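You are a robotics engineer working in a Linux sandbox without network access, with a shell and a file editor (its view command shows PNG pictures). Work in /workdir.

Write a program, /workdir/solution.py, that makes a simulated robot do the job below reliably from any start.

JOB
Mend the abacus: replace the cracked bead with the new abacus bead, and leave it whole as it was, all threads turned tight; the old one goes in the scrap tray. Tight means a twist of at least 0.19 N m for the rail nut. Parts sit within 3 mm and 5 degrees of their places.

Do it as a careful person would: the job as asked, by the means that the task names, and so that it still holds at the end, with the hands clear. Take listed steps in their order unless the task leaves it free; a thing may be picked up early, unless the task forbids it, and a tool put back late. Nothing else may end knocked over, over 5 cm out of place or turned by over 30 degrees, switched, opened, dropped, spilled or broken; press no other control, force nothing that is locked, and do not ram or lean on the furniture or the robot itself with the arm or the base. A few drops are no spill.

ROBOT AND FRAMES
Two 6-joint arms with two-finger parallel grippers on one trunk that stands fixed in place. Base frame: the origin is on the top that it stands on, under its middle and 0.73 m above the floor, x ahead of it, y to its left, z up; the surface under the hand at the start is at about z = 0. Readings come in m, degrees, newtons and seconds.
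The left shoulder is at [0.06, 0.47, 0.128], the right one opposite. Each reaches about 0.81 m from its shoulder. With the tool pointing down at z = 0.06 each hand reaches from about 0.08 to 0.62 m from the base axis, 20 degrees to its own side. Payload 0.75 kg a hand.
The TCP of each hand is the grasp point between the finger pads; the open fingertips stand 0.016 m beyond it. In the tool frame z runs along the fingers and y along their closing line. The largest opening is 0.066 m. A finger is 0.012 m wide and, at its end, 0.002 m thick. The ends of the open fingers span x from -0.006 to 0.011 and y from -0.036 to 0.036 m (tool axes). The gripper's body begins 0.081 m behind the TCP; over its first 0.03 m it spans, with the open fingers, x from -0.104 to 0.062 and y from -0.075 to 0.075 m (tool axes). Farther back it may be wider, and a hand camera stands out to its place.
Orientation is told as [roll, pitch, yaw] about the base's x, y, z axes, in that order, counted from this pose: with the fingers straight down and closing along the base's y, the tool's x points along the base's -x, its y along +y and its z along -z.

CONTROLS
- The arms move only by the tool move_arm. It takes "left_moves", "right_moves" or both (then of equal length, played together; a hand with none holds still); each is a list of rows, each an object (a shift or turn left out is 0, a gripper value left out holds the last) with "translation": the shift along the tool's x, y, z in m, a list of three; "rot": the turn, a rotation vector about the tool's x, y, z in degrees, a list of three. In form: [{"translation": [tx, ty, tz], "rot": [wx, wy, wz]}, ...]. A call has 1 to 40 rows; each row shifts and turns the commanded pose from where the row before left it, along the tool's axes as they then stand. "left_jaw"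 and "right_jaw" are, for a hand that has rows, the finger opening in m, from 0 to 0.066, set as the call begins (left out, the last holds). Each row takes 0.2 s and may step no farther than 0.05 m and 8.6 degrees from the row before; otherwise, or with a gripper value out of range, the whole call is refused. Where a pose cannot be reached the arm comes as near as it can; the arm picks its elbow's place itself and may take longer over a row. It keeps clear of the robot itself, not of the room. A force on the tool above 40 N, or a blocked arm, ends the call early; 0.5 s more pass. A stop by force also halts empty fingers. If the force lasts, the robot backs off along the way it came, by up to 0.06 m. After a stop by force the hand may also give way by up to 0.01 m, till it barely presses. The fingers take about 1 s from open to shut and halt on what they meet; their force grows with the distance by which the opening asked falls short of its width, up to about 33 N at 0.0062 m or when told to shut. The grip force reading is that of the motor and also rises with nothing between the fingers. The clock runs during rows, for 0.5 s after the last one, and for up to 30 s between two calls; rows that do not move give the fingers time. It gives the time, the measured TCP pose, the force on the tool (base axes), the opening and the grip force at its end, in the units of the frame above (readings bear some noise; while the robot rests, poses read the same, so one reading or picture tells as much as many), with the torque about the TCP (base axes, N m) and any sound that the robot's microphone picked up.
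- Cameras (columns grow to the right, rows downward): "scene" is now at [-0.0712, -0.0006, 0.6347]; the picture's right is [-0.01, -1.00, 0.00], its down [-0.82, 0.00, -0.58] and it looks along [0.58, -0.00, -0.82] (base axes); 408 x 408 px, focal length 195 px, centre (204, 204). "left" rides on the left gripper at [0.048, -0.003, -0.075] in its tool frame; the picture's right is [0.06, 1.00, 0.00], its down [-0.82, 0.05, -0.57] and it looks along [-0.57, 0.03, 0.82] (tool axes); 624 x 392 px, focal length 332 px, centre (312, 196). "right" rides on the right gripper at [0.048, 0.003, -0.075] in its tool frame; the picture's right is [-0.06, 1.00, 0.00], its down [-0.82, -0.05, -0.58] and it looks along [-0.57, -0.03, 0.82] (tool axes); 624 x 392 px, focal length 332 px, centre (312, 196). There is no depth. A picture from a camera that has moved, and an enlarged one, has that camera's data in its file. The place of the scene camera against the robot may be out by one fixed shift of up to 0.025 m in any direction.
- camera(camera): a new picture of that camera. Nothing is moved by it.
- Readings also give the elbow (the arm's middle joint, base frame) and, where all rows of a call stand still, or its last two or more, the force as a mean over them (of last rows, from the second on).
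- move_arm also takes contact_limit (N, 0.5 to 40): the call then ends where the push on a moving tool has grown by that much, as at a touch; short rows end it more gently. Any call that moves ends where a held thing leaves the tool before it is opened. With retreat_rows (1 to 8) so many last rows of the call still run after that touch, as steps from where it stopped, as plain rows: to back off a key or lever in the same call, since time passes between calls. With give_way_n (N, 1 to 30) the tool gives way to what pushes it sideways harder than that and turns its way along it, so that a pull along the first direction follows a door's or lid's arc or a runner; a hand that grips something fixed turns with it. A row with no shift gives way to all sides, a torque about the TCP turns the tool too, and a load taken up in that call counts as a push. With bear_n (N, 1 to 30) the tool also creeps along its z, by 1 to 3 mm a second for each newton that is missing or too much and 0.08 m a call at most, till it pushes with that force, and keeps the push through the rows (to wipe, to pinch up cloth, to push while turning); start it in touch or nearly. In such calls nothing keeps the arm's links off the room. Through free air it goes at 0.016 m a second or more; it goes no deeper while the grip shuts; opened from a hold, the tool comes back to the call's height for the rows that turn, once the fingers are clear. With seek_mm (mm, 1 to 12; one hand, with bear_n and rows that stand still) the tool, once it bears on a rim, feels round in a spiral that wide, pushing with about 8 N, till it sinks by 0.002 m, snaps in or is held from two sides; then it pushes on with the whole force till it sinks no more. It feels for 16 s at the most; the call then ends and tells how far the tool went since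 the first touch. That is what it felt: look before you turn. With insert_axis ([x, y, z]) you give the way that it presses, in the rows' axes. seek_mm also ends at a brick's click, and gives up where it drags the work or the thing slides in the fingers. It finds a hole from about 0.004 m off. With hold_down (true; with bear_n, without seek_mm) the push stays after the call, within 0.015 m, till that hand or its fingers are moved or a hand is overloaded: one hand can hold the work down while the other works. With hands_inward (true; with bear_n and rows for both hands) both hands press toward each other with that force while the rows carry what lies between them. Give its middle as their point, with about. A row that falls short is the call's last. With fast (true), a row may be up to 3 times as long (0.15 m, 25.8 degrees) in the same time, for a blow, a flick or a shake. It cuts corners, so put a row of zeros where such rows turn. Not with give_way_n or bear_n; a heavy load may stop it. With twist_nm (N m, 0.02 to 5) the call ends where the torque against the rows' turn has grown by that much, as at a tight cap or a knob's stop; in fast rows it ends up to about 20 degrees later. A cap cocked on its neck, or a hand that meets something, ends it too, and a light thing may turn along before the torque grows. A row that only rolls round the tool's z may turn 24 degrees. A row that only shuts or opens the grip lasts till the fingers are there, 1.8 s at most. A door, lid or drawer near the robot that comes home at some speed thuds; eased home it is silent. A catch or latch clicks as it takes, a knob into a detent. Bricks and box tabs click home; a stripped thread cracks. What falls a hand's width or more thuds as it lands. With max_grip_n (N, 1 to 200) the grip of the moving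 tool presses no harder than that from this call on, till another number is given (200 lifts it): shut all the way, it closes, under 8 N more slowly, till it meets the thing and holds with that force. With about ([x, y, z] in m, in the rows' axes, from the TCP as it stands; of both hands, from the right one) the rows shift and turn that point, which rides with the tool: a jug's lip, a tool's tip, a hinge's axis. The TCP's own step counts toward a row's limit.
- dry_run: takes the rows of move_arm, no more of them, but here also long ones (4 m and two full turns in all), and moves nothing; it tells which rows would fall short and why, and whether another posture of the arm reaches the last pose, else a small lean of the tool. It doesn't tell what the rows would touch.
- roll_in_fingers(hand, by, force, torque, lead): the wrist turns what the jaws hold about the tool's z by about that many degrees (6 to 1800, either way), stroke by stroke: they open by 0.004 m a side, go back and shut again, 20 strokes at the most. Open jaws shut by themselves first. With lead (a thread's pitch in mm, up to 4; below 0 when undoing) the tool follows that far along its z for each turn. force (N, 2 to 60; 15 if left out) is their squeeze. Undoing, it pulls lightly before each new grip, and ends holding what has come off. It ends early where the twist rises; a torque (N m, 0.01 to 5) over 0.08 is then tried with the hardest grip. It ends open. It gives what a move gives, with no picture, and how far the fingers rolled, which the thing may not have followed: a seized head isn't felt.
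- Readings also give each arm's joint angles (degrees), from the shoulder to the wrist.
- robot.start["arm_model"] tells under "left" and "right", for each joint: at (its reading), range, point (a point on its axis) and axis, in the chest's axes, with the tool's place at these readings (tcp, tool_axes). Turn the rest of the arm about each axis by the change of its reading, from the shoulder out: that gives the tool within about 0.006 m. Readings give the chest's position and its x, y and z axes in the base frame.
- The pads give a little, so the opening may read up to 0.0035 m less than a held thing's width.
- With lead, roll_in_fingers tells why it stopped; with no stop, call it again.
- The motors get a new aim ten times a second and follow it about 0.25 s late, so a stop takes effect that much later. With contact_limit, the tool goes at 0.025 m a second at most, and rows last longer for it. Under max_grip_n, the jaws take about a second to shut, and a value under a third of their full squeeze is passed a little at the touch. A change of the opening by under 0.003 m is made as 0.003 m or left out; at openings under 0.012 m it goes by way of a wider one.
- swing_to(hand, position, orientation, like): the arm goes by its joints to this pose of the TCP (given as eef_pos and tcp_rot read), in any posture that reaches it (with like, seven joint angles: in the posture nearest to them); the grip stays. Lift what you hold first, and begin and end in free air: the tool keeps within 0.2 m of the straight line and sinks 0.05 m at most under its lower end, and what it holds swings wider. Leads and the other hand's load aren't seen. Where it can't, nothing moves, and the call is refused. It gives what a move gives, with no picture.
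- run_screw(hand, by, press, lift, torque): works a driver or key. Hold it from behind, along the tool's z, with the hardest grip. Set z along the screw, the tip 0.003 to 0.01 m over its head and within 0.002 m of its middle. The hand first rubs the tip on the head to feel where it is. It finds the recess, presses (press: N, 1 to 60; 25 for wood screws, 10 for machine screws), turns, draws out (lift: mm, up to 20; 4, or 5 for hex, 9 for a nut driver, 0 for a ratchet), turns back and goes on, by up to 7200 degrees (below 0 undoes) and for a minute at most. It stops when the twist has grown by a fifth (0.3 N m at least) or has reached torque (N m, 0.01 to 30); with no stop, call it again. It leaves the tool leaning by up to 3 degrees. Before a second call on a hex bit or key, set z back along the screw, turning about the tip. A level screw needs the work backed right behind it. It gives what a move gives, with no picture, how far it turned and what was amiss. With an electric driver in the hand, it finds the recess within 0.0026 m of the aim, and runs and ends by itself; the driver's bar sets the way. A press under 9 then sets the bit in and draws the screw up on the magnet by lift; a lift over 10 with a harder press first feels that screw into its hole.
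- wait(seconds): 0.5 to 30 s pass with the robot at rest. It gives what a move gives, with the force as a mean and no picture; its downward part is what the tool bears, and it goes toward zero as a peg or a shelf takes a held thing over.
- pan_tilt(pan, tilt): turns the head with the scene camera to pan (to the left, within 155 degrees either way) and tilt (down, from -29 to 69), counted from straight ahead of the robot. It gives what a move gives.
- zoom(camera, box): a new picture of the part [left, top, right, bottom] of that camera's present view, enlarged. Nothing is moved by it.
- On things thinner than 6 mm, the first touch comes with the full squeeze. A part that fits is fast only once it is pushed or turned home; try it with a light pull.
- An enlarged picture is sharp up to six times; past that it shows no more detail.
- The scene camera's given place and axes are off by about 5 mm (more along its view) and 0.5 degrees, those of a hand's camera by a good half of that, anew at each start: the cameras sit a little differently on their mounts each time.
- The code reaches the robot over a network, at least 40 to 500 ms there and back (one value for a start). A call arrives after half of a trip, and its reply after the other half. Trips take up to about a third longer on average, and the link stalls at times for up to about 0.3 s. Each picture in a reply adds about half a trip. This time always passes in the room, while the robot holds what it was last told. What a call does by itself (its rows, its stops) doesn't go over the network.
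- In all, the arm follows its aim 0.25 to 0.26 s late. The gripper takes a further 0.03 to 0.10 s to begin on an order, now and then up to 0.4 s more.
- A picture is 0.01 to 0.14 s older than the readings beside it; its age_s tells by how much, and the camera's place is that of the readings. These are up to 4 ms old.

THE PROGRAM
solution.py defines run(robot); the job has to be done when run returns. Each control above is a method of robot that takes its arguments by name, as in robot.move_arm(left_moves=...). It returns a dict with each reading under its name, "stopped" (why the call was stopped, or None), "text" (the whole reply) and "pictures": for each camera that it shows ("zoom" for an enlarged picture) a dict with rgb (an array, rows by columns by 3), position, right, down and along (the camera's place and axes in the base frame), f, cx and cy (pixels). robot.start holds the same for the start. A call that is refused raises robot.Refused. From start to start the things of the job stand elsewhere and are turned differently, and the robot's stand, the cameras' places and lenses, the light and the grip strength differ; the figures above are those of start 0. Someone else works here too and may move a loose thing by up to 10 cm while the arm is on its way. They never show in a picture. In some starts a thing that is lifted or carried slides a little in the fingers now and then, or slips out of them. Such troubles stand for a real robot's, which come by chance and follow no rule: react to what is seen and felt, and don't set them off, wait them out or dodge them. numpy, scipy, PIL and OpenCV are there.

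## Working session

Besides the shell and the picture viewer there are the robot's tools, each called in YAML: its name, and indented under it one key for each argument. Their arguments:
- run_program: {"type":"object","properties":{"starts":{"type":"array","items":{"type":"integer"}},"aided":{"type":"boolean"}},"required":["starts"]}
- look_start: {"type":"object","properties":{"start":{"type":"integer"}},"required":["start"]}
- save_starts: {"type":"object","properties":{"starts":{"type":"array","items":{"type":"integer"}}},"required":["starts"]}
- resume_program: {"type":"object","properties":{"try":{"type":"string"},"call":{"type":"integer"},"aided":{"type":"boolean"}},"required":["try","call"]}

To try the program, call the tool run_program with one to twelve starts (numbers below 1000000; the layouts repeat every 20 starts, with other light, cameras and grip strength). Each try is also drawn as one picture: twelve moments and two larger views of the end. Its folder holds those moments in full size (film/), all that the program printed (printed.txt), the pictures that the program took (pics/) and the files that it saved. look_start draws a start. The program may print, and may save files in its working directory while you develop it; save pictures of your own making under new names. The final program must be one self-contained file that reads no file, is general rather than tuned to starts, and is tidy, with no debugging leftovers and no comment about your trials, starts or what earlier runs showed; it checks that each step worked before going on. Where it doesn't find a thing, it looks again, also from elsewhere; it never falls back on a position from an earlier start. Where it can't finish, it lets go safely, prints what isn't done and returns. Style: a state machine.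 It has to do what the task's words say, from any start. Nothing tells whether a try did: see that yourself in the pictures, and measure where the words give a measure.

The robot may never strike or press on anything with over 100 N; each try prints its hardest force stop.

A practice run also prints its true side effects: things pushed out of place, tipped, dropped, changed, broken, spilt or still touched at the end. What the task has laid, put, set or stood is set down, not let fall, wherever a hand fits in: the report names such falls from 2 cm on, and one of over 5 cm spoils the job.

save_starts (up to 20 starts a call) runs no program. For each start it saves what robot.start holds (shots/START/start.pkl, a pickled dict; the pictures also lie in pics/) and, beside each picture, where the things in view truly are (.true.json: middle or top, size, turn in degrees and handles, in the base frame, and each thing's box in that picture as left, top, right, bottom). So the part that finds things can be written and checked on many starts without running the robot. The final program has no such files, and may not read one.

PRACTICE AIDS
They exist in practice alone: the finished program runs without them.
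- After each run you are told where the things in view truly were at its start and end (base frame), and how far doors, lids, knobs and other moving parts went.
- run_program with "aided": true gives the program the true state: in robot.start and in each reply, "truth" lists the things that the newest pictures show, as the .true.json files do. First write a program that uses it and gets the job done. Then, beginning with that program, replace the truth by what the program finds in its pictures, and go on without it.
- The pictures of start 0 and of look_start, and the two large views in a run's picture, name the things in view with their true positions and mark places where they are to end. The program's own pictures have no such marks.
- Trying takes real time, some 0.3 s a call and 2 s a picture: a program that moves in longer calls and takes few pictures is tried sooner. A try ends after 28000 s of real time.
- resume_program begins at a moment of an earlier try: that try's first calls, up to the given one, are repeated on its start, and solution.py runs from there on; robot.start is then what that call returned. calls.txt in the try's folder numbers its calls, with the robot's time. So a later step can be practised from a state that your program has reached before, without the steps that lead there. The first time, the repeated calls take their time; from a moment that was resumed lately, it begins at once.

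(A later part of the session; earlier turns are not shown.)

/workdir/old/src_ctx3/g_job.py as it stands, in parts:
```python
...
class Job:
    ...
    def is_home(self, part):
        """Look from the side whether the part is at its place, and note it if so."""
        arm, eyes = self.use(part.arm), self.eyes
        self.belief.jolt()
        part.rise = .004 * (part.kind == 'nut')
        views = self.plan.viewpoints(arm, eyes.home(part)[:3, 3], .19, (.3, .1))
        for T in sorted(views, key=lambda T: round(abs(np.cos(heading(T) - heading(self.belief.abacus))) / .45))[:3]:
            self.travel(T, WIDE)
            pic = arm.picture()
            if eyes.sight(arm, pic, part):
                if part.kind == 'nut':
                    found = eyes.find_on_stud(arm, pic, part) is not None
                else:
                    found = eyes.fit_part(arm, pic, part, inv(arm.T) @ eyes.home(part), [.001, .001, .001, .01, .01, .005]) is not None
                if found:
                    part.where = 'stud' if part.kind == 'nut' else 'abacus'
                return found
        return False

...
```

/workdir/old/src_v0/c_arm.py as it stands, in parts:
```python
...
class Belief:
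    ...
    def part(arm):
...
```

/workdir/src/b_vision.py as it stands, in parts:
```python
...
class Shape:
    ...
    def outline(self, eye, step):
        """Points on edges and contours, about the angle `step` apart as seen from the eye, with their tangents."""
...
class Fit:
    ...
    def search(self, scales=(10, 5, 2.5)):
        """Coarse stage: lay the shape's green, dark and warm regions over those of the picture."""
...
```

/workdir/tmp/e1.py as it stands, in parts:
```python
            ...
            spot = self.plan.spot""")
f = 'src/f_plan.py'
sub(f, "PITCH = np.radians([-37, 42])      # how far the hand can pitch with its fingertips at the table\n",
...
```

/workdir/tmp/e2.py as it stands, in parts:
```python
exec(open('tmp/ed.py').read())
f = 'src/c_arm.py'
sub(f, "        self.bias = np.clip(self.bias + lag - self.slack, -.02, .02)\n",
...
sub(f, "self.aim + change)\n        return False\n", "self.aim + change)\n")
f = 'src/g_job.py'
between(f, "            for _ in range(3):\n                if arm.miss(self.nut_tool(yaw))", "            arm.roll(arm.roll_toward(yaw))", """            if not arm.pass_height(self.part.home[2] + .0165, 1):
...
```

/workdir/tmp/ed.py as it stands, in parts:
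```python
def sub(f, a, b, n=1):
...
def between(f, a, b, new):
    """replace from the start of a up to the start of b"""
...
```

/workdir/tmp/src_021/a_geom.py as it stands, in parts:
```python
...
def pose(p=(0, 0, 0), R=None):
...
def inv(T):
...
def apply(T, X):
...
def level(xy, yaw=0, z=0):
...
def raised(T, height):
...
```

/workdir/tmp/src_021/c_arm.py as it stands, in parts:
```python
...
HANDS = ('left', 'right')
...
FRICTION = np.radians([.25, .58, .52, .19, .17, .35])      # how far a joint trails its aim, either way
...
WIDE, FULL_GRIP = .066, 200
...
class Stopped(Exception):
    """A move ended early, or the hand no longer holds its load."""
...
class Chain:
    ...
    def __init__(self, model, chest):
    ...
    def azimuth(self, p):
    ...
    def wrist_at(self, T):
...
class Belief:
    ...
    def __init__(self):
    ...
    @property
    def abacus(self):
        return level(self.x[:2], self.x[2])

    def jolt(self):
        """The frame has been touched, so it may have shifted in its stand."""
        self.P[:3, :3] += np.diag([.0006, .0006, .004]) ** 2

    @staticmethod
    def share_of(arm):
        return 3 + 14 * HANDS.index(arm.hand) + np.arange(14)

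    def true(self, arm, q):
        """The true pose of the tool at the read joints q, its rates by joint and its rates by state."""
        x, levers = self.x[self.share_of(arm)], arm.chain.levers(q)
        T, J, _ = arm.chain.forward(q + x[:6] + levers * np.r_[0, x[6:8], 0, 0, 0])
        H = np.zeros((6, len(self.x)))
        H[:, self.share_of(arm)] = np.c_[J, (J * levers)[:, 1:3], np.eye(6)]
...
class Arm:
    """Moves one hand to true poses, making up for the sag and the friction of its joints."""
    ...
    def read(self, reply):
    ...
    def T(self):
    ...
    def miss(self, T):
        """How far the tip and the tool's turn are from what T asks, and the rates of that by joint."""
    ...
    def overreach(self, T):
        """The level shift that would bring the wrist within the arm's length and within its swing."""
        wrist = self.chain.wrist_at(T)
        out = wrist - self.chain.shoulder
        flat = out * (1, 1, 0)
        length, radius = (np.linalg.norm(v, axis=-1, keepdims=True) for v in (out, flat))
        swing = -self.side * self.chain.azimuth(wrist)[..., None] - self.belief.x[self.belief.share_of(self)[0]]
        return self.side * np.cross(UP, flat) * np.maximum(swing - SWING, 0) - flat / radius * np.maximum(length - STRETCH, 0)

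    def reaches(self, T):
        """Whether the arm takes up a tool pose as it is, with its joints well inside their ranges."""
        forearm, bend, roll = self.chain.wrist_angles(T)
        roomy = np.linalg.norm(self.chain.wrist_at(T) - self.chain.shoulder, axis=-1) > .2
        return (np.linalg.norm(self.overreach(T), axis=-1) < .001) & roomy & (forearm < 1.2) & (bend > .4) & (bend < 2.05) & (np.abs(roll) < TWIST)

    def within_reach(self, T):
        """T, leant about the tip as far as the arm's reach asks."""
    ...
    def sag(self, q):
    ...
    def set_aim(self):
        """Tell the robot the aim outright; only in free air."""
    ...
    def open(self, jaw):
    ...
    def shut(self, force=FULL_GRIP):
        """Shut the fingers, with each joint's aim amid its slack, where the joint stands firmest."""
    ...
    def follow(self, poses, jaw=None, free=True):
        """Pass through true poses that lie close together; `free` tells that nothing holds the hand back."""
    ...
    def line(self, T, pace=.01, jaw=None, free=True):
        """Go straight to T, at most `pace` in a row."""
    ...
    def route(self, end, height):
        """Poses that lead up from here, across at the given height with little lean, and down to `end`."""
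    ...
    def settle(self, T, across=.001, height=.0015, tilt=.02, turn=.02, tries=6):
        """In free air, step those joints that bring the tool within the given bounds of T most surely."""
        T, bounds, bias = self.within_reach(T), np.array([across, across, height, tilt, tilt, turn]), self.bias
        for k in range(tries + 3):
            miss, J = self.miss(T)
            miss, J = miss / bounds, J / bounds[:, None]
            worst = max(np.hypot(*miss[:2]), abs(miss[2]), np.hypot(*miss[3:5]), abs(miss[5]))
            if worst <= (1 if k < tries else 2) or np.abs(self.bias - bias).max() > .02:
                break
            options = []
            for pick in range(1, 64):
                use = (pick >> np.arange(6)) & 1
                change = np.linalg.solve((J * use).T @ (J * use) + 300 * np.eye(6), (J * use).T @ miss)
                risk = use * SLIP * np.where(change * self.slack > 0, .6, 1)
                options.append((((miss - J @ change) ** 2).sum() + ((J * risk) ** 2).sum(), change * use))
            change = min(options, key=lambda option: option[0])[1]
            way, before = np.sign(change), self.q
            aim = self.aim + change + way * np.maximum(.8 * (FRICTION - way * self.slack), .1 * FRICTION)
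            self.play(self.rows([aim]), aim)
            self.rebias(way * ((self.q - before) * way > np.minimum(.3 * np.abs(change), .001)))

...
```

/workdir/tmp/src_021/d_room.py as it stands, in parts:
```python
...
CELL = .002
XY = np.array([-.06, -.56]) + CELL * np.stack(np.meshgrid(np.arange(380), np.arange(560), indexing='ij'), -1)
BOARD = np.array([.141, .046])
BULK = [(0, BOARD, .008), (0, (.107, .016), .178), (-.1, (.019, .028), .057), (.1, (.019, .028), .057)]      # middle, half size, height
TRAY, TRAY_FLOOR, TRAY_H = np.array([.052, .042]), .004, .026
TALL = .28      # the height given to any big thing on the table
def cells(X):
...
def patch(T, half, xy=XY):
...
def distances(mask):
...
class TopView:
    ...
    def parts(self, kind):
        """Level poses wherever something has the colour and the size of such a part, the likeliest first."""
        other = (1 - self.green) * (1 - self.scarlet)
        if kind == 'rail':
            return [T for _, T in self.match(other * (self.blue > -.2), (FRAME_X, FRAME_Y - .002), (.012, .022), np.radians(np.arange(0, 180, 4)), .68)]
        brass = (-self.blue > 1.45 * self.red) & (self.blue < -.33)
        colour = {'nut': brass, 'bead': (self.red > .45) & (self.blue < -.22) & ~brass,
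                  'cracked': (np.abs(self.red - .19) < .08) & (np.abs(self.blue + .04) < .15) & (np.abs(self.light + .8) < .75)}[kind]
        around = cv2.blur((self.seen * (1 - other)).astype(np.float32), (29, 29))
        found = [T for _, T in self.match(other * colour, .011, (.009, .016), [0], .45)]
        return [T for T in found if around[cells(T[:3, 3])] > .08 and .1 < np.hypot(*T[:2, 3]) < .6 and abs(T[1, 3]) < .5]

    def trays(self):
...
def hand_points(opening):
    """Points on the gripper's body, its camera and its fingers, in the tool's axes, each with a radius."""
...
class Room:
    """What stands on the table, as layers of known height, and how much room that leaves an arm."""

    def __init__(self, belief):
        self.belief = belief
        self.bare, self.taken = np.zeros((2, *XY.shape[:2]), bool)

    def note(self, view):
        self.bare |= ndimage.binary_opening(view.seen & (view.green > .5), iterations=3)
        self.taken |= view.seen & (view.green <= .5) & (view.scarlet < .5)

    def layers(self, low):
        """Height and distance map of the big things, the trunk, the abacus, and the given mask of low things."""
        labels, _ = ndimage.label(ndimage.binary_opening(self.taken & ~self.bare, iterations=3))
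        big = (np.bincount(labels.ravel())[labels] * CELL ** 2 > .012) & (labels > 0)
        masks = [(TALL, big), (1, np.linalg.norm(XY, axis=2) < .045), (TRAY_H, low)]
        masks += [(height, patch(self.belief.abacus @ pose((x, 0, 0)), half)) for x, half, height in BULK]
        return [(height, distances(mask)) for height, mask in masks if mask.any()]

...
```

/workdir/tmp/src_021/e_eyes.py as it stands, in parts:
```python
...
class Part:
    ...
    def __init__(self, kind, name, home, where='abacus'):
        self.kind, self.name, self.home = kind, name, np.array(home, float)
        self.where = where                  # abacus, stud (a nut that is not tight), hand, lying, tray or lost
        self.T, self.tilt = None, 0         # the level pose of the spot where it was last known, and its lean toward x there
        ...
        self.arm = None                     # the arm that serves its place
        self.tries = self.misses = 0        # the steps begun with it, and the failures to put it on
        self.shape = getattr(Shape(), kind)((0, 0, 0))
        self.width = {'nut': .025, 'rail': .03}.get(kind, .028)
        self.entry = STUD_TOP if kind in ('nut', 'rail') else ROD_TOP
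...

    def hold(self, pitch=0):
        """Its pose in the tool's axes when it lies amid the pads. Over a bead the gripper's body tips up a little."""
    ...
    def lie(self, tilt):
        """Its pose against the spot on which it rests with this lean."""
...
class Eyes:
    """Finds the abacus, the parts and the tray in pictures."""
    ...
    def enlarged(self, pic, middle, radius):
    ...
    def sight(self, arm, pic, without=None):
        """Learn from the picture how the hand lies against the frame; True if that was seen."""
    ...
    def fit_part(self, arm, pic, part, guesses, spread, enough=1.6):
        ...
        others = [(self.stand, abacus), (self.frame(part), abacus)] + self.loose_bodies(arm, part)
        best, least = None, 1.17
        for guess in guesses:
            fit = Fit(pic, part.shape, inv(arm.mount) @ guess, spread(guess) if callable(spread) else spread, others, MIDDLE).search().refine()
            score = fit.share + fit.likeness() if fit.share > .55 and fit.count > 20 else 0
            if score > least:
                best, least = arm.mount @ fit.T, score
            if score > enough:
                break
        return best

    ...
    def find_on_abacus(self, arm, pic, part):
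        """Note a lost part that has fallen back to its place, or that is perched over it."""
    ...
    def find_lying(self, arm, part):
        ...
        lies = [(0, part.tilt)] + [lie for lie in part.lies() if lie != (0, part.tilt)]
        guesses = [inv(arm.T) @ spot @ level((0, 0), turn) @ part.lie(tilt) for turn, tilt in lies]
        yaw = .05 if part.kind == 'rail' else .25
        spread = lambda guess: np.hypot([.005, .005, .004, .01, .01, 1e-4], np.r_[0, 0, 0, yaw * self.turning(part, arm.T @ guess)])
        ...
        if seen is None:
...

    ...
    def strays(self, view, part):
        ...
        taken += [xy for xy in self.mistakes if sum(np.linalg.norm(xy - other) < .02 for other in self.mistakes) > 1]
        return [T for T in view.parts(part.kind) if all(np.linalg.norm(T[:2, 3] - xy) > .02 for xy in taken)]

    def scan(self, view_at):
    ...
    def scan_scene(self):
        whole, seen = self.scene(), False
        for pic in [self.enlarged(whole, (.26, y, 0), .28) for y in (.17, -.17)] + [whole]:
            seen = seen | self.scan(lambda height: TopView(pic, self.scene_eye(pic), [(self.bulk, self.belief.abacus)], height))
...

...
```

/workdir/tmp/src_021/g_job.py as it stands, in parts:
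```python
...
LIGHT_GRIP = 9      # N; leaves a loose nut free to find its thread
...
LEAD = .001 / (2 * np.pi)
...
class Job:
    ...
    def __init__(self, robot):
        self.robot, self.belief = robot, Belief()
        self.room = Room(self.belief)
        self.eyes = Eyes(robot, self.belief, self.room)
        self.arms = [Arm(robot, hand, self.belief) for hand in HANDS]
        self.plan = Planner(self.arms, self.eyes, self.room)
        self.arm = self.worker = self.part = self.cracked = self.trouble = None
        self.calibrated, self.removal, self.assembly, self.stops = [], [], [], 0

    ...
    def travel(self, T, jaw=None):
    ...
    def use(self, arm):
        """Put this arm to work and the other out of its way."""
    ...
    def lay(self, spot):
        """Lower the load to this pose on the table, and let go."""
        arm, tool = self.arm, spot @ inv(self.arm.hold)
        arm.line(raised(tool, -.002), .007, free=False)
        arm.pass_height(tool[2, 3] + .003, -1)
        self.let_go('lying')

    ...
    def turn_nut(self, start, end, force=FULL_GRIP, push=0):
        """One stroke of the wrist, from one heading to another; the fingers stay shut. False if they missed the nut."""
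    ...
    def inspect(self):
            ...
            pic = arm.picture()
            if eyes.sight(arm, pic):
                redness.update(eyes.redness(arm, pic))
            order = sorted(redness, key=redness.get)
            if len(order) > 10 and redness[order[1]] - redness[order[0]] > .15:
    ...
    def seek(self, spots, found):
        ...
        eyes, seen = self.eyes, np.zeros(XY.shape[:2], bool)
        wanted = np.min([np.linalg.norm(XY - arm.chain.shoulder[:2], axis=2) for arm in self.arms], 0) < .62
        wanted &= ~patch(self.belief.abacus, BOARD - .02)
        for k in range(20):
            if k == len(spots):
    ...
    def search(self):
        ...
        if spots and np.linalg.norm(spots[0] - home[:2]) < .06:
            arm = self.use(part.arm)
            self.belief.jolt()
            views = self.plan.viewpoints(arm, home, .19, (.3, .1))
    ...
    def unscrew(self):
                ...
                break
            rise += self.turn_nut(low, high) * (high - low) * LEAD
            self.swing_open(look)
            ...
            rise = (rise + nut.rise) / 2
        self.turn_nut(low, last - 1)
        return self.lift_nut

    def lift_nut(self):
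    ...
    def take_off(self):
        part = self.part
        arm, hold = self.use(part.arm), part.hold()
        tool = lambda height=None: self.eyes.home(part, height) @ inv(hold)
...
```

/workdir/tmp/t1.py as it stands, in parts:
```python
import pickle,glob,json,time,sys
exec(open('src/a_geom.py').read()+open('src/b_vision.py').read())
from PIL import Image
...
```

```bash
cd /workdir && cat src/z_debug.py src/x_drop.py; cat st.sh lg.sh vv.sh tmp/ed.py tmp/t3.py tmp/lie3.py
```

```text
# ================= development only: logging layer
import pickle, traceback, time as _time
np.set_printoptions(precision=2, suppress=True, linewidth=220)
_D = dict(t=0, n=0, log=None, pics=[], job=None, calls=0, recs=[])
def LOG(*a):
    if _D['log']: _D['log'].write('%6.1f ' % _D['t'] + ' '.join(str(x) for x in a) + '\n'); _D['log'].flush()
def _wrap(cls, name, after=None, before=None):
    f = getattr(cls, name)
    def g(self, *a, **k):
        if before: before(self, *a, **k)
        r = f(self, *a, **k)
        if after: after(self, r, *a, **k)
        return r
    g.__name__ = name; setattr(cls, name, g)
def _mm(v): return np.asarray(v) * 1000
def _g(d): return '%s %s' % (_mm(d[:3]), np.degrees(d[3:]))
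def _flush():
    for pic in _D['pics']:
        im = np.where(pic.blind[..., None], pic.rgb * .7 + [0, 0, 50], pic.rgb).astype(np.uint8)
        for u, good in pic.marks.values():
            for a, ok in zip(u.round().astype(int), good):
                if 0 <= a[0] < im.shape[1] and 0 <= a[1] < im.shape[0]: cv2.circle(im, tuple(a.tolist()), 1, (0, 255, 255) if ok else (255, 0, 255), -1)
        cv2.imwrite('v%03d.jpg' % pic.n, im[..., ::-1], [cv2.IMWRITE_JPEG_QUALITY, 88])
    _D['pics'] = []
def _pic(self, r, *a, **k):
    if len(_D['pics']) > 3: _flush()
    _D['n'] += 1; self.n = _D['n']; self.marks = {}; _D['pics'].append(self)
_wrap(Picture, '__init__', _pic)
def _refined(self, r, *a, **k):
    P, N, C = self.visible_edges(4)
    if len(P) >= 12:
        u = self.pic.pixels(apply(self.T, P)); o, s = self.pic.edges(u, N, C, 2)
        self.pic.marks[len(self.shape.bands) > 20] = (u, (np.abs(o) < 1.2) & (s > 3))
    LOG('      fit v%03d n%d %.2f %d' % (self.pic.n, len(self.shape.bands), self.share, self.count), _g(self.offset))
_wrap(Fit, 'refine', _refined)
_wrap(Fit, 'likeness', lambda s, r: LOG('      like %.2f' % r))
def _shot(s, r): _D['recs'].append((r.n, s.hand, r.told, s.mount, s.width, s.T, s.belief.abacus, s.hold, s.load and s.load.kind, [(p.kind, p.where, p.home, p.rise, p.T, p.tilt) for p in _D['job'].eyes.parts]))
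_wrap(Arm, 'picture', _shot)
def _read(s, r, reply):
    _D['t'] = reply.get('time_s', 0); _D['last'] = reply
    if _D['t'] > _D.get('cap', 1350): raise RuntimeError('time cap')
    if reply.get('stopped'): LOG('   STOP', reply['stopped'], 'w', s.width)
    for l in reply.get('text', '').split('\n'):
        if 'sound' in l or 'short' in l: LOG('   TEXT', l[:200])
_wrap(Arm, 'read', _read)
def _settle0(s, T, *a, **k): s._m = s.miss(s.within_reach(T))[0]; s._t = _D['t']
_wrap(Arm, 'settle', lambda s, r, T, *a, **k: LOG('    settle', r, '%.1fs' % (_D['t'] - s._t), _mm(s._m[:3]), '->', _g(s.miss(s.within_reach(T))[0])), _settle0)
_wrap(Arm, 'line', lambda s, r, T, *a, **k: LOG('    line', _mm(T[:3, 3]).round(), 'miss', _g(s.miss(s.within_reach(T))[0])))
_wrap(Arm, 'shut', lambda s, r, *a: LOG('    shut', a, 'w', s.width, 'z %.1f' % (1000 * s.T[2, 3])))
_wrap(Arm, 'roll', lambda s, r, a: LOG('    roll %.0f z %.1f J6 %.0f tw %.2f' % (np.degrees(a), 1000 * s.T[2, 3], np.degrees(s.q[5]), s.twist)))
_wrap(Arm, 'wring', lambda s, r, *a: LOG('    wring %.2f' % r, 'w', s.width, _mm((s.T - s._T0)[:3, 3])), lambda s, *a: setattr(s, '_T0', s.T))
_wrap(Arm, 'slide_in', lambda s, r, T: LOG('    slide', r, '%.1fs' % (_D['t'] - s._t), _mm(s._m[:3]), '->', _g(s.miss(s.within_reach(T))[0])), _settle0)
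_wrap(Arm, 'pass_height', lambda s, r, h, w: (not r) and LOG('    pass_height failed', h, w))
_wrap(Arm, 'set_aim', lambda s, r: LOG('    set_aim', np.degrees(s.bias)))
_wrap(Job, 'travel', lambda s, r, T, *a: LOG('   travel', s.arm.hand, _mm(T[:3, 3]).round(), 'yaw %.0f lean %.0f' % (np.degrees(heading(T)), np.degrees(np.arccos(min(1, -s.arm.T[2, 2])))), 'top %.0f' % (1000 * s._top), 'miss', _mm(s.arm.miss(s.arm.within_reach(T))[0][:3])))
_wrap(Planner, 'route', lambda s, r, *a: setattr(_D['job'], '_top', max(W[2, 3] for W in r)))
_wrap(Eyes, 'gauge', lambda s, r, arm, pic: LOG('    gauge', r, _g(gap(arm.hold, arm.load.hold()))))
_wrap(Eyes, 'sight', lambda s, r, *a: LOG('    sight', r, _mm(s.belief.x[:2]), '%.2f' % np.degrees(s.belief.x[2])))
_wrap(Eyes, 'find_on_stud', lambda s, r, arm, pic, nut: LOG('    stud', r, _mm((inv(s.belief.abacus) @ nut.T)[:3, 3] - nut.home)))
_wrap(Eyes, 'find_on_abacus', lambda s, r, arm, pic, part: LOG('    on_abacus', part.where, _mm(part.T[:3, 3])))
_wrap(Eyes, 'load_on_frame', lambda s, r, arm: LOG('    on_frame', None if r is None else (_mm(r[:3, 3]), _mm(apply(r, arm.load.spine[[0, -1]])[:, 2])), 'belief', _mm((inv(s.belief.abacus) @ arm.T @ arm.hold)[:3, 3])))
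_wrap(Eyes, 'find_lying', lambda s, r, arm, part: LOG('    lying', r, _mm(part.T[:3, 3]), 'yaw %.1f tilt %.0f' % (np.degrees(heading(part.T)), np.degrees(part.tilt))))
_wrap(Eyes, 'redness', lambda s, r, *a: LOG('    redness', len(r), sorted((round(float(v), 2), k) for k, v in r.items())[:3]))
_wrap(Eyes, 'scan', lambda s, r, *a: LOG('    scan v%03d tray' % _D['n'], None if s.tray is None else _mm(s.tray[:2, 3]), [(p.name, _mm(p.T[:2, 3])) for p in s.those('lying')]))
_wrap(Eyes, 'in_tray', lambda s, r, *a: LOG('    in_tray', r))
def _state(name):
    def before(s):
        if name != 'choose': LOG(name.upper(), s.part.name if s.part else '', s.arm.hand if s.arm else '')
    _wrap(Job, name, None, before)
for _n in 'survey inspect resight search unscrew lift_nut look_closer take_off set_down pick_up scrap put_on screw_on tighten recover check finish report'.split(): _state(_n)
def _save():
    job = _D['job']; _flush()
    cv2.imwrite('room.png', np.dstack([job.room.bare * 255, job.room.taken * 255, patch(job.belief.abacus, BOARD) * 255]).astype(np.uint8)[::-1, ::-1])
    pickle.dump((_D['recs'], job.belief.x), open('log.pkl', 'wb'))
class _Spy:
    def __init__(s, r): s._r = r
    def __getattr__(s, k): return getattr(s._r, k)
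    def camera(s, **k):
        r = s._r.camera(**k); t = r.get('truth') or []
        _D['truth'] = t = t.get('things', []) if isinstance(t, dict) else t
        odd = [(x['name'][-8:], x['centre'], x.get('tilt')) for x in t if ('bead' in x['name'] or 'nut' in x['name'] or 'rail' in x['name']) and (x.get('tilt') or 0) > 12]
        if odd: LOG('      TRUTH', odd)
        return r
def run(robot):
    _D['log'] = open('log.txt', 'w'); _D['job'] = job = Job(_Spy(robot))
    try: job.run()
    except Exception: LOG(traceback.format_exc()); print(traceback.format_exc()[-700:])
    finally: _save()
    print('t %.0f stops %d' % (_D['t'], job.stops))


class Trial(Job):
    """Development only: every part is let fall once on its way off and once on its way back."""
    def __init__(self, robot):
        super().__init__(robot)
        self.dropped = set(); self.rng = np.random.default_rng(int(abs(robot.start['left_eef_pos'][0]) * 1e4) + 7)

    def travel(self, T, jaw=None):
        arm = self.arm; part = arm.load
        key = part and (id(part), self.cracked.where == 'tray')
        if part and key not in self.dropped and not self.trouble:
            self.dropped.add(key); self.stops -= 1
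            way = self.plan.route(arm, T)
            k = 0 if self.rng.random() < .2 or len(way) < 5 else self.rng.integers(1, len(way) - 2)
            if k: arm.follow(way[:k])
            LOG('DROP', part.name, k, len(way), _mm((arm.T @ arm.hold)[:3, 3]).round(), 'abacus axes', _mm((inv(self.belief.abacus) @ arm.T @ arm.hold)[:3, 3]).round())
            arm.load = None
            arm.follow(way[k:k + 2] if k else [arm.T], part.width + .012)
            arm.load = part
            arm.shut()
            raise Stopped('dropped')
        super().travel(T, jaw)

    def fail(self, trouble):
        part = self.part
        LOG('FAIL', trouble, part and (part.where, part.T is not None and _mm(part.T[:3, 3]), part.tilt)); print('FAIL %.0f' % _D['t'], trouble)
        if part and part.where in ('lost', 'lying') and part.kind != 'rail' and self.stops < 30:
            part.where = 'tray' if part is self.cracked else 'gone'
            self.assembly = [p for p in self.assembly if p is not part]
            return self.choose
        return super().fail(trouble)

    def screw_on(self):
        self.part.where = 'abacus'; self.arm.line(raised(self.arm.T, .03))
        return self.choose

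    def check(self):
        return self.finish


def run(robot):
    _D['log'] = open('log.txt', 'w'); _D['job'] = job = Trial(_Spy(robot)); _D['cap'] = 1600
    try: job.run()
    except Exception: LOG(traceback.format_exc()); print(traceback.format_exc()[-500:])
    finally: _save()
    print('t %.0f drops %d stops %d' % (_D['t'], len(job.dropped), job.stops))
#!/bin/sh
# ./st.sh run [from] : compact state sequence
grep -E "^ *[0-9.]+ ([A-Z_]+ |   STOP)" runs/$1/log.txt | awk -v f=${2:-0} '$1>=f' | sed -E 's/ rail nut/N/; s/ left/ L/; s/ right/ R/; s/^ *([0-9]+)\.[0-9] +/\1 /' | cut -c1-70 | awk '{k=$0; sub(/^[0-9]+ /,"",k); if(k==p){n++}else{if(n)printf "(x%d) ",n+1; n=0; printf "| %s ",$0}; p=k} END{if(n)printf "(x%d)",n+1; print ""}'
#!/bin/sh
awk -v a=$2 -v b=$3 '$1>=a && $1<=b' runs/$1/log.txt | grep -v "  fit \|  like " | cut -c1-${4:-150}
#!/bin/sh
# ./vv.sh RUN t0 t1 : picture numbers in a time span
awk -v a=$2 -v b=$3 '$1>=a && $1<=b' runs/$1/log.txt | grep -o "v[0-9][0-9][0-9]" | uniq | tr '\n' ' '; echo
def sub(f, a, b, n=1):
    s = open(f).read(); assert s.count(a) >= 1, (f, a[:70]); assert n == 0 or s.count(a) == n, (f, a[:70], s.count(a))
    open(f, 'w').write(s.replace(a, b))
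def between(f, a, b, new):
    """replace from the start of a up to the start of b"""
    s = open(f).read(); assert s.count(a) == 1, (f, a, s.count(a)); i = s.index(a); j = len(s) if b is None else s.index(b, i + 1)
    open(f, 'w').write(s[:i] + new + s[j:])
exec(open('tmp/t2.py').read())
def shots(run):
    recs, x = pickle.load(open(f'runs/{run}/log.pkl','rb'))
    files = sorted(f for f in glob.glob(f'runs/{run}/pics/*.png') if 'left' in f or 'right' in f)
    pos = np.array([json.load(open(f[:-4]+'.json'))['position'] for f in files]); k = 0; out = []
    for r in recs:
        while k < len(files) and (np.linalg.norm(pos[k]-r[2][:3,3]) > 1e-6 or r[1] not in files[k]): k += 1
        if k >= len(files): break
        out.append((files[k], r)); k += 1
    return out
def open_shot(f, r):
    pic = Picture(load(f)); pic.hide_fingers(r[3], r[4]); return pic
class FakeArm:
    hand = 'left'; q = None
    def __init__(s, f, r):
        s.f, s.r = f, r; s.T, s.mount, s.width, s.hold = r[5], r[3], r[4], r[7]; s.eye = s.T @ s.mount
        s.load = Part(r[8], 'load', (0,0,0), 'hand') if r[8] else None
    def picture(s): return open_shot(s.f, s.r)
    def true(s, q): return s.T, None, np.zeros((6, 31))
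def world(f, r):
    B = Belief(); B.x[:3] = *r[6][:2,3], heading(r[6]); room = Room(B); eyes = Eyes(None, B, room); eyes.parts = []
    for k,w,h,ri,T,*t in r[9]:
        p = Part(k, k, h, {'table':'lying'}.get(w,w)); p.rise, p.T = ri, T; p.tilt = t[0] if t else 0; eyes.parts.append(p)
    eyes.nuts, eyes.rail = eyes.parts[:2], eyes.parts[2]
    return FakeArm(f, r), eyes
exec(open('tmp/t3.py').read())
exec(open('tmp/lie2.py').read().split("ims = []")[0].split("\n",1)[1])
ims = []
for run in sys.argv[1:]:
    seen = 0
    for f, r in shots(run):
        if r[8]: continue
        arm, eyes = world(f, r)
        ps = [p for p in eyes.nuts if p.where == 'lying' and np.linalg.norm(p.T[:2,3]-arm.T[:2,3]) < .02 and arm.T[2,3] < .07]
        if not ps or seen > 3: continue
        p = ps[0]; pic = arm.picture(); seen += 1; out = []
        for tilt in (0, np.pi):
            g = inv(arm.eye) @ p.T @ p.lie(tilt)
            fit = Fit(pic, p.shape, g, [.005,.005,.004,.01,.01,1e-4], [], MIDDLE).search().refine()
            out.append('%.2f %3d %.2f dz %5.1f' % (fit.share, fit.count, fit.likeness(), fit.offset[2]*1000))
        print(run, r[0], 'z %.0f' % (arm.T[2,3]*1000), ' | '.join(out))
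```

```bash
cd /workdir && cat > tmp/set.py <<'E'
import re,sys,glob,numpy as np
A=[];B=[]
for f in glob.glob('runs/%s_*/log.txt'%sys.argv[1]):
    for l in open(f):
        m=re.search(r'settle None ([\d.]+)s \[(.*?)\] -> \[(.*?)\]',l)
        if m: A.append([float(x) for x in m[2].split()]);B.append([float(x) for x in m[3].split()])
A=np.array(A);B=np.array(B)
print(len(A),np.percentile(np.linalg.norm(A,axis=1),[50,90,99,99.9,100]),np.percentile(np.linalg.norm(B,axis=1),[50,90,99,99.9,100]))
print(np.percentile(A[:,2],[0,.1,1,10,50,90,99,100]))
E
python3 tmp/set.py 019; ls runs | tail -30; cat build.sh
```

```text
018_start27
018_start3
018_start4
018_start9
019_start40
019_start41
019_start44
019_start46
019_start47
019_start48
019_start5
019_start50
019_start51
019_start52
019_start53
019_start58
020_start41
020_start50
021_start60
021_start62
021_start63
021_start64
021_start65
021_start66
021_start69
021_start71
021_start72
021_start73
021_start74
021_start75
#!/bin/sh
# ./build.sh            -> final program;  ./build.sh src/z_debug.py [more] -> with logging
cd /workdir; cat src/[a-g]_*.py "$@" > solution.py; python3 -m py_compile solution.pyTraceback (most recent call last):
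  File "/workdir/tmp/set.py", line 8, in <module>
    print(len(A),np.percentile(np.linalg.norm(A,axis=1),[50,90,99,99.9,100]),np.percentile(np.linalg.norm(B,axis=1),[50,90,99,99.9,100]))
                               ~~~~~~~~~~~~~~^^^^^^^^^^
    return sqrt(add.reduce(s, axis=axis, keepdims=keepdims))
                ~~~~~~~~~~^^^^^^^^^^^^^^^^^^^^^^^^^^^^^^^^^
numpy.exceptions.AxisError: axis 1 is out of bounds for array of dimension 1
```

```bash
cd /workdir && python3 - <<'E'
import cv2,glob,numpy as np
fs=sorted(glob.glob('runs/021_*/room.png'))[:6]
ims=[cv2.imread(f) for f in fs]
cv2.imwrite('tmp/a.png',np.vstack([np.hstack(ims[:3]),np.hstack(ims[3:])]))
E
```

```text
(no output)
```

View /workdir/tmp/a.png

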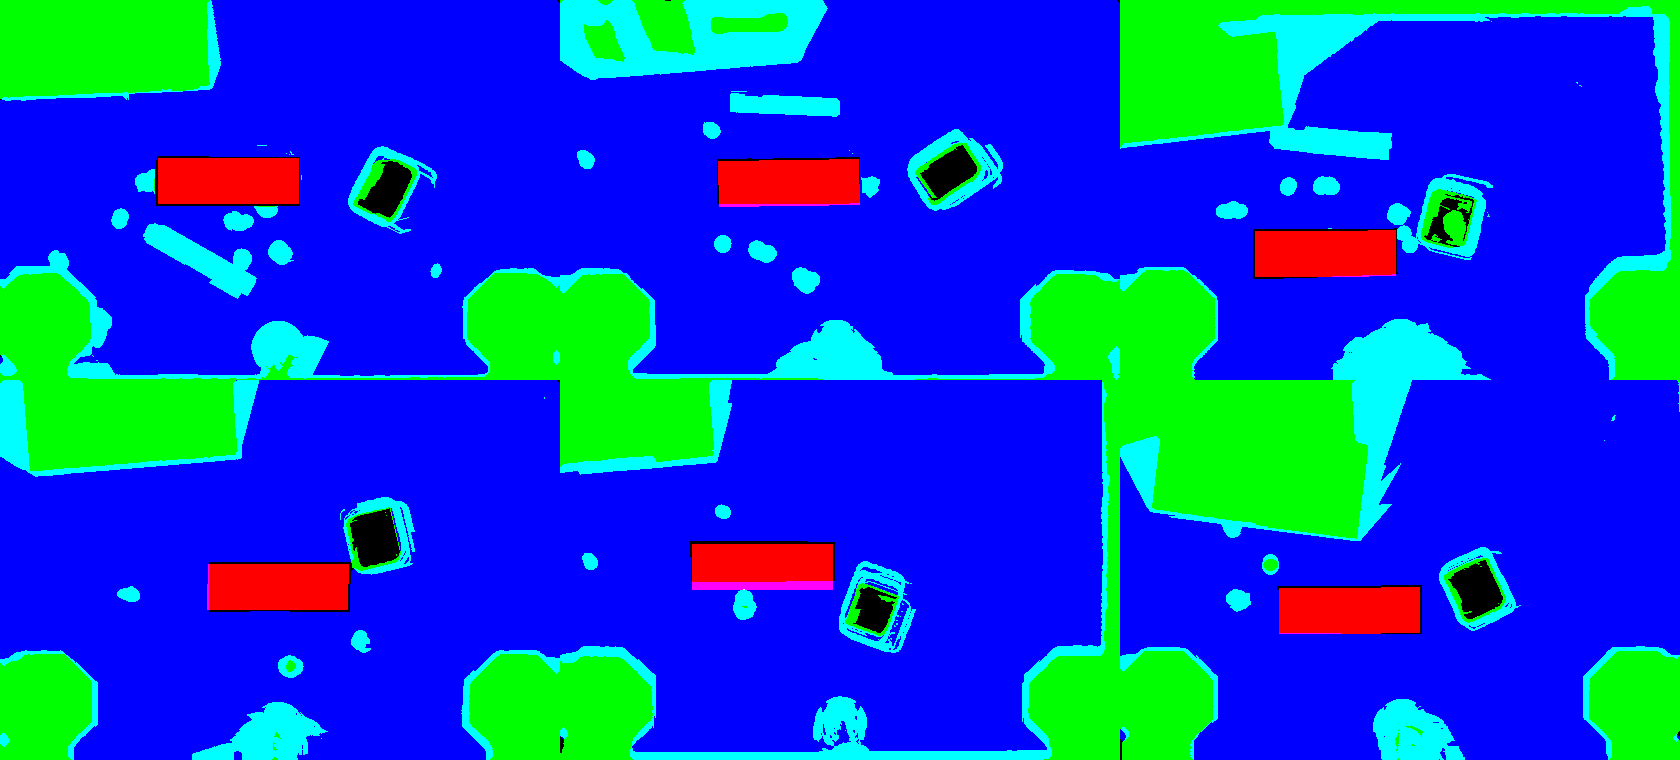

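```bash
cd /workdir && sed -i 's/settle None (/settle \\w+ (/' tmp/set.py && python3 tmp/set.py 019; python3 tmp/set.py 020; grep -h settle runs/021_start65/log.txt | head -30 | cut -c1-130
```

```text
836 [ 1.89824622  5.28896865  9.04509721 39.05150496 67.73304216] [ 1.08004508  2.40434437  6.67720792 19.61373367 31.5004127 ]
[-11.96    -10.11465  -8.2065   -4.27     -0.43      1.93      5.409
  13.52   ]
  29.9     settle None 0.0s [-1.22  0.03  2.16] -> [-1.22  0.03  2.16] [-0.24 -0.1   0.12]
  31.9     settle None 0.0s [-0.39  0.91  1.11] -> [-0.39  0.91  1.11] [-0.11 -0.36  0.15]
  43.9     settle None 2.2s [-0.78  0.71  0.71] -> [-0.05  0.55  0.59] [ 0.12 -0.07 -0.23]
  54.4     settle None 1.5s [-1.83  1.39 -0.49] -> [ 0.06  0.73 -0.59] [ 0.   -0.08 -0.3 ]
  63.3     settle None 0.0s [-0.45  0.54 -1.38] -> [-0.45  0.54 -1.38] [ 0.11 -0.24 -0.39]
  75.3     settle None 2.4s [-0.48  0.45 -1.92] -> [-0.24 -0.22  0.58] [-0.3  -0.17 -0.2 ]
  85.7     settle None 1.5s [-0.84  0.76 -0.18] -> [ 0.45 -0.01 -0.35] [-0.24 -0.39 -0.19]
  96.4     settle None 1.7s [-1.04  0.64 -0.69] -> [ 0.3   0.12 -1.  ] [-0.22 -0.64 -0.76]
 105.3     settle None 0.0s [ 0.83  0.05 -0.53] -> [ 0.83  0.05 -0.53] [-0.02 -0.96 -0.91]
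 115.1     settle None 0.0s [-0.24 -0.32 -0.74] -> [-0.24 -0.32 -0.74] [-0.04 -0.71 -0.85]
 143.3     settle None 0.0s [ 0.26 -0.86 -0.98] -> [ 0.26 -0.86 -0.98] [-0.01 -0.41 -0.19]
 147.0     settle None 2.0s [-2.86  1.07  1.4 ] -> [ 0.65  0.04 -1.28] [ 0.13 -0.03  0.11]
 155.6     settle None 0.0s [-0.6   0.34 -0.66] -> [-0.6   0.34 -0.66] [ 0.29 -0.04 -0.92]
 167.4     settle None 2.6s [-1.1  -0.04 -2.44] -> [-0.48  0.16 -0.05] [ 0.32  0.11 -0.25]
 179.6     settle None 3.6s [-0.53  1.2   1.29] -> [ 1.25 -1.44 -0.48] [-0.16 -0.1  -0.05]
 190.0     settle None 1.7s [ 0.89 -1.87  2.16] -> [ 0.49  0.18 -1.37] [ 0.16  0.15 -0.31]
 201.6     settle None 3.1s [-0.47  0.05 -1.93] -> [ 0.74 -0.55  0.38] [ 0.06  0.26 -0.06]
 210.2     settle None 0.0s [-0.22  0.85 -0.89] -> [-0.22  0.85 -0.89] [ 0.29  0.44 -0.76]
 219.7     settle None 0.0s [-0.72  0.55 -1.23] -> [-0.72  0.55 -1.23] [ 0.47  0.46 -0.99]
 229.1     settle None 0.0s [ 0.45 -0.29 -0.52] -> [ 0.45 -0.29 -0.52] [ 0.31  0.2  -0.8 ]
 240.9     settle None 2.4s [-1.03  0.18 -1.33] -> [-0.69  0.07  0.13] [ 0.53  0.69 -0.2 ]
 263.6     settle None 0.0s [-0.03  0.45  3.36] -> [-0.03  0.45  3.36] [-0.26 -0.27 -0.07]
 270.1     settle None 4.9s [ 1.44 -1.47  0.89] -> [0.71 0.06 0.25] [-0.45 -0.47 -0.04]Traceback (most recent call last):
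  File "/workdir/tmp/set.py", line 8, in <module>
    print(len(A),np.percentile(np.linalg.norm(A,axis=1),[50,90,99,99.9,100]),np.percentile(np.linalg.norm(B,axis=1),[50,90,99,99.9,100]))
                               ~~~~~~~~~~~~~~^^^^^^^^^^
    return sqrt(add.reduce(s, axis=axis, keepdims=keepdims))
                ~~~~~~~~~~^^^^^^^^^^^^^^^^^^^^^^^^^^^^^^^^^
numpy.exceptions.AxisError: axis 1 is out of bounds for array of dimension 1
```

```bash
cd /workdir && cp -r src tmp/src_022a && cat > tmp/e22.py <<'E'
exec(open('tmp/ed.py').read())
A, C, D, EY, F, G = ('src/' + n for n in ('a_geom.py', 'c_arm.py', 'd_room.py', 'e_eyes.py', 'f_plan.py', 'g_job.py'))
# C: arm
sub(C, """        roomy = np.linalg.norm(self.chain.wrist_at(T) - self.chain.shoulder, axis=-1) > .2
""", """        wrist = self.chain.wrist_at(T)
        roomy = (np.linalg.norm(wrist - self.chain.shoulder, axis=-1) > .2) & (self.side * self.chain.azimuth(wrist) < .6)
""")
sub(C, """            if worst <= (1 if k < tries else 2) or np.abs(self.bias - bias).max() > .02:
                break
""", """            lag = self.aim - self.q - self.sag(self.q) + self.bias - bias
            blocked = np.linalg.norm((J @ (lag - np.clip(lag, -FRICTION, FRICTION)) * bounds)[:3]) > .009
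            if worst <= (1 if k < tries else 2) or blocked:
                break
""")
# room
sub(D, """        return [T for T in found if around[cells(T[:3, 3])] > .08 and .1 < np.hypot(*T[:2, 3]) < .6 and abs(T[1, 3]) < .5]
""", """        return [T for T in found if around[cells(T[:3, 3])] > .08]
""")
between(D, "    def __init__(self, belief):\n        self.belief = belief\n        self.bare", "    def note(", """    def __init__(self, belief, shoulders):
        self.belief = belief
        self.bare, self.taken = np.zeros((2, *XY.shape[:2]), bool)
        self.span = np.min([np.linalg.norm(XY - shoulder[:2], axis=2) for shoulder in shoulders], 0)
        self.mast, self.bases = np.linalg.norm(XY, axis=2) < .045, self.span < .1
        self.in_reach = (distances(self.mast | self.bases) > .025) & (self.span < .7)

""")
between(D, "    def layers(self, low):", "    @staticmethod\n    def clearance", '''    def layers(self, low, leeway=0):
        """Height and distance map of the big things, the robot, the abacus, and the given mask of low things.

        The big things seem larger than they are, by what they hide; `leeway` is taken off their outline."""
        labels, _ = ndimage.label(ndimage.binary_opening(self.taken & ~self.bare, iterations=3))
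        big = (np.bincount(labels.ravel())[labels] * CELL ** 2 > .012) & (labels > 0)
        masks = [(TALL, distances(~big) > leeway), (1, self.mast), (.2, self.bases), (TRAY_H, low)]
        masks += [(height, patch(self.belief.abacus @ pose((x, 0, 0)), half)) for x, half, height in BULK]
        return [(height, distances(mask)) for height, mask in masks if mask.any()]

''')
# eyes
sub(EY, """        best, least = None, 1.17
""", """        best, most = None, 0
""")
sub(EY, """            if score > least:
                best, least = arm.mount @ fit.T, score
""", """            if score > 1.17 and score + .002 * fit.count > most:
                best, most = arm.mount @ fit.T, score + .002 * fit.count
""")
sub(EY, """        return [T for T in view.parts(part.kind) if all(np.linalg.norm(T[:2, 3] - xy) > .02 for xy in taken)]
""", """        found = [T for T in view.parts(part.kind) if self.room.in_reach[cells(T[:3, 3])]]
        return [T for T in found if all(np.linalg.norm(T[:2, 3] - xy) > .02 for xy in taken)]
""")
sub(EY, "[self.enlarged(whole, (.26, y, 0), .28) for y in (.17, -.17)]", "[self.enlarged(whole, (.28, y, 0), .26) for y in (0, .3, -.3)]")
sub(EY, """        self.tries = self.misses = 0        # the steps begun with it, and the failures to put it on
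""", """        self.tries = self.misses = 0        # the steps begun with it, and the failures to put it on
        self.slips = []                     # the tool poses in which taking it from where it lies has failed
""")
sub(EY, """        guesses = [inv(arm.T) @ spot @ level((0, 0), turn) @ part.lie(tilt) for turn, tilt in lies]
""", """        shifts = (0, -.012, .012) if part.kind == 'rail' else (0,)
        guesses = [inv(arm.T) @ spot @ level((shift, 0), turn) @ part.lie(tilt) for turn, tilt in lies for shift in shifts]
""")
# job
sub(G, """        self.room = Room(self.belief)
        self.eyes = Eyes(robot, self.belief, self.room)
        self.arms = [Arm(robot, hand, self.belief) for hand in HANDS]
""", """        self.arms = [Arm(robot, hand, self.belief) for hand in HANDS]
        self.room = Room(self.belief, [arm.chain.shoulder for arm in self.arms])
        self.eyes = Eyes(robot, self.belief, self.room)
""")
between(G, "    def travel(self, T, jaw=None):", "    @staticmethod\n    def rest_pose", """    def travel(self, T, jaw=None):
        arm = self.arm
        off = lambda: np.linalg.norm(arm.miss(arm.within_reach(T))[0][:3])
        arm.follow(self.plan.route(arm, T), jaw)
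        if off() > .012:
            arm.set_aim()
            arm.line(T)
            if off() > .02:
                raise Stopped('the hand did not arrive')

""")
sub(G, """        arm, tool = self.arm, spot @ inv(self.arm.hold)
""", """        arm, tool = self.arm, spot @ inv(self.arm.hold)
        tool = raised(tool, max(0, .001 - apply(tool, hand_points(0)[:, :3])[:, 2].min()))
""")
sub(G, """        wanted = np.min([np.linalg.norm(XY - arm.chain.shoulder[:2], axis=2) for arm in self.arms], 0) < .62
        wanted &= ~patch(self.belief.abacus, BOARD - .02)
""", """        wanted = self.room.in_reach & (self.room.span < .62) & ~patch(self.belief.abacus, BOARD - .02)
""")
sub(G, "            arm = self.use(part.arm)\n            self.belief.jolt()", "            arm = self.use(part.arm if part.kind == 'nut' else self.worker)\n            self.belief.jolt()")
sub(G, """                if eyes.sight(arm, pic):
                    eyes.find_on_abacus(arm, pic, part)
""", """                eyes.sight(arm, pic, part)
                eyes.find_on_abacus(arm, pic, part)
""")
sub(G, "arm, hold = self.use(part.arm), part.hold()", "arm, hold = self.use(self.worker), part.hold()")
sub(G, "rise += self.turn_nut(low, high) * (high - low) * LEAD", "rise += self.turn_nut(low, high, FULL_GRIP if rise < .002 else LIGHT_GRIP) * (high - low) * LEAD")
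sub(G, """        self.turn_nut(low, last - 1)
        return self.lift_nut
""", """        if self.turn_nut(low, last - 1, LIGHT_GRIP):
            self.arm.shut()
        return self.lift_nut
""")
E
python3 tmp/e22.py && ./build.sh && grep -n "def turn_nut" -B2 -A12 src/g_job.py | head -5; cat tmp/plan.py | head -40
```

```text
176-        return arm.grips(self.part)
177-
178:    def turn_nut(self, start, end, force=FULL_GRIP, push=0):
179-        """One stroke of the wrist, from one heading to another; the fingers stay shut. False if they missed the nut."""
180-        arm = self.arm
exec(open('tmp/t2.py').read())
import collections
class R:
    class Refused(Exception): pass
    def __init__(s, n): s.start = pickle.load(open(f'shots/{n}/start.pkl','rb'))
rng = np.random.default_rng(int(sys.argv[1])); res = collections.Counter()
for n, c in [(0,(.338,.1)),(3,(.188,.15)),(4,(.288,0)),(12,(.238,.05))]:
    job = Job(R(n)); job.belief.x[:3] = *c, -np.pi/2; job.room.bare[:] = (XY[...,0] > -.03) & (XY[...,0] < .6)
    leaf = patch(level((.52,.25)), (.08,.17)); job.room.taken |= leaf; job.room.bare &= ~leaf
    eyes, plan = job.eyes, job.plan; eyes.tray = level((.3,-.2))
    w = min(job.arms, key=lambda arm: np.linalg.norm(job.belief.abacus[:3,3] - arm.chain.shoulder))
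    for p in eyes.parts: p.arm = w
    for k in range(int(sys.argv[2])):
        part = [eyes.nuts[0], eyes.nuts[1], eyes.beads[0,3]][k % 3]
        while True:
            xy = eyes.home(part)[:2,3] + rng.normal(0, .07, 2)
            loc = np.abs(apply(inv(job.belief.abacus), np.r_[xy,0]))
            if xy[0] > .06 and xy[0] < .42 and not (loc[0] < .117+.013 and loc[1] < .027+.013): break
        tilt = rng.choice([0, np.pi/2, np.pi/2, np.pi]) if part.kind == 'nut' else rng.choice([0, .7, np.pi/2])
        part.where, part.T, part.tilt = 'lying', level(xy, rng.uniform(-3.14,3.14), eyes.floor(xy)), tilt
        seq = ['%s %.0f' % (part.kind, np.degrees(tilt))]; t = time.time(); end = 'loop'
        for step_ in range(6):
            g = plan.grasp(part)
            if g is None: end = 'nograsp'; break
            arm, grip, hold = g; arm.load, arm.hold, part.where = part, hold, 'hand'; job.arm = arm
            seq.append('%s p%.0f' % (arm.hand[0], np.degrees(np.arccos(-(part.T @ grip)[2,2]))))
            if arm is part.arm and job.squarely_held(): end = 'ok'; arm.load = None; break
            spot = plan.spot(arm, eyes.home(part)[:2,3]); arm.load = None
            if spot is None: end = 'nospot'; break
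            part.note(spot); part.where = 'lying'; part.T[2,3] = 0
            seq.append('down %.0f' % np.degrees(part.tilt))
            part.tilt = np.round(part.tilt / (np.pi/2)) * np.pi/2
        part.where = 'abacus'; res[end] += 1
        print(n, (apply(inv(job.belief.abacus), np.r_[xy,0])[:2]*1000).round(), end, seq, '%.1fs' % (time.time()-t))
print(res)
```

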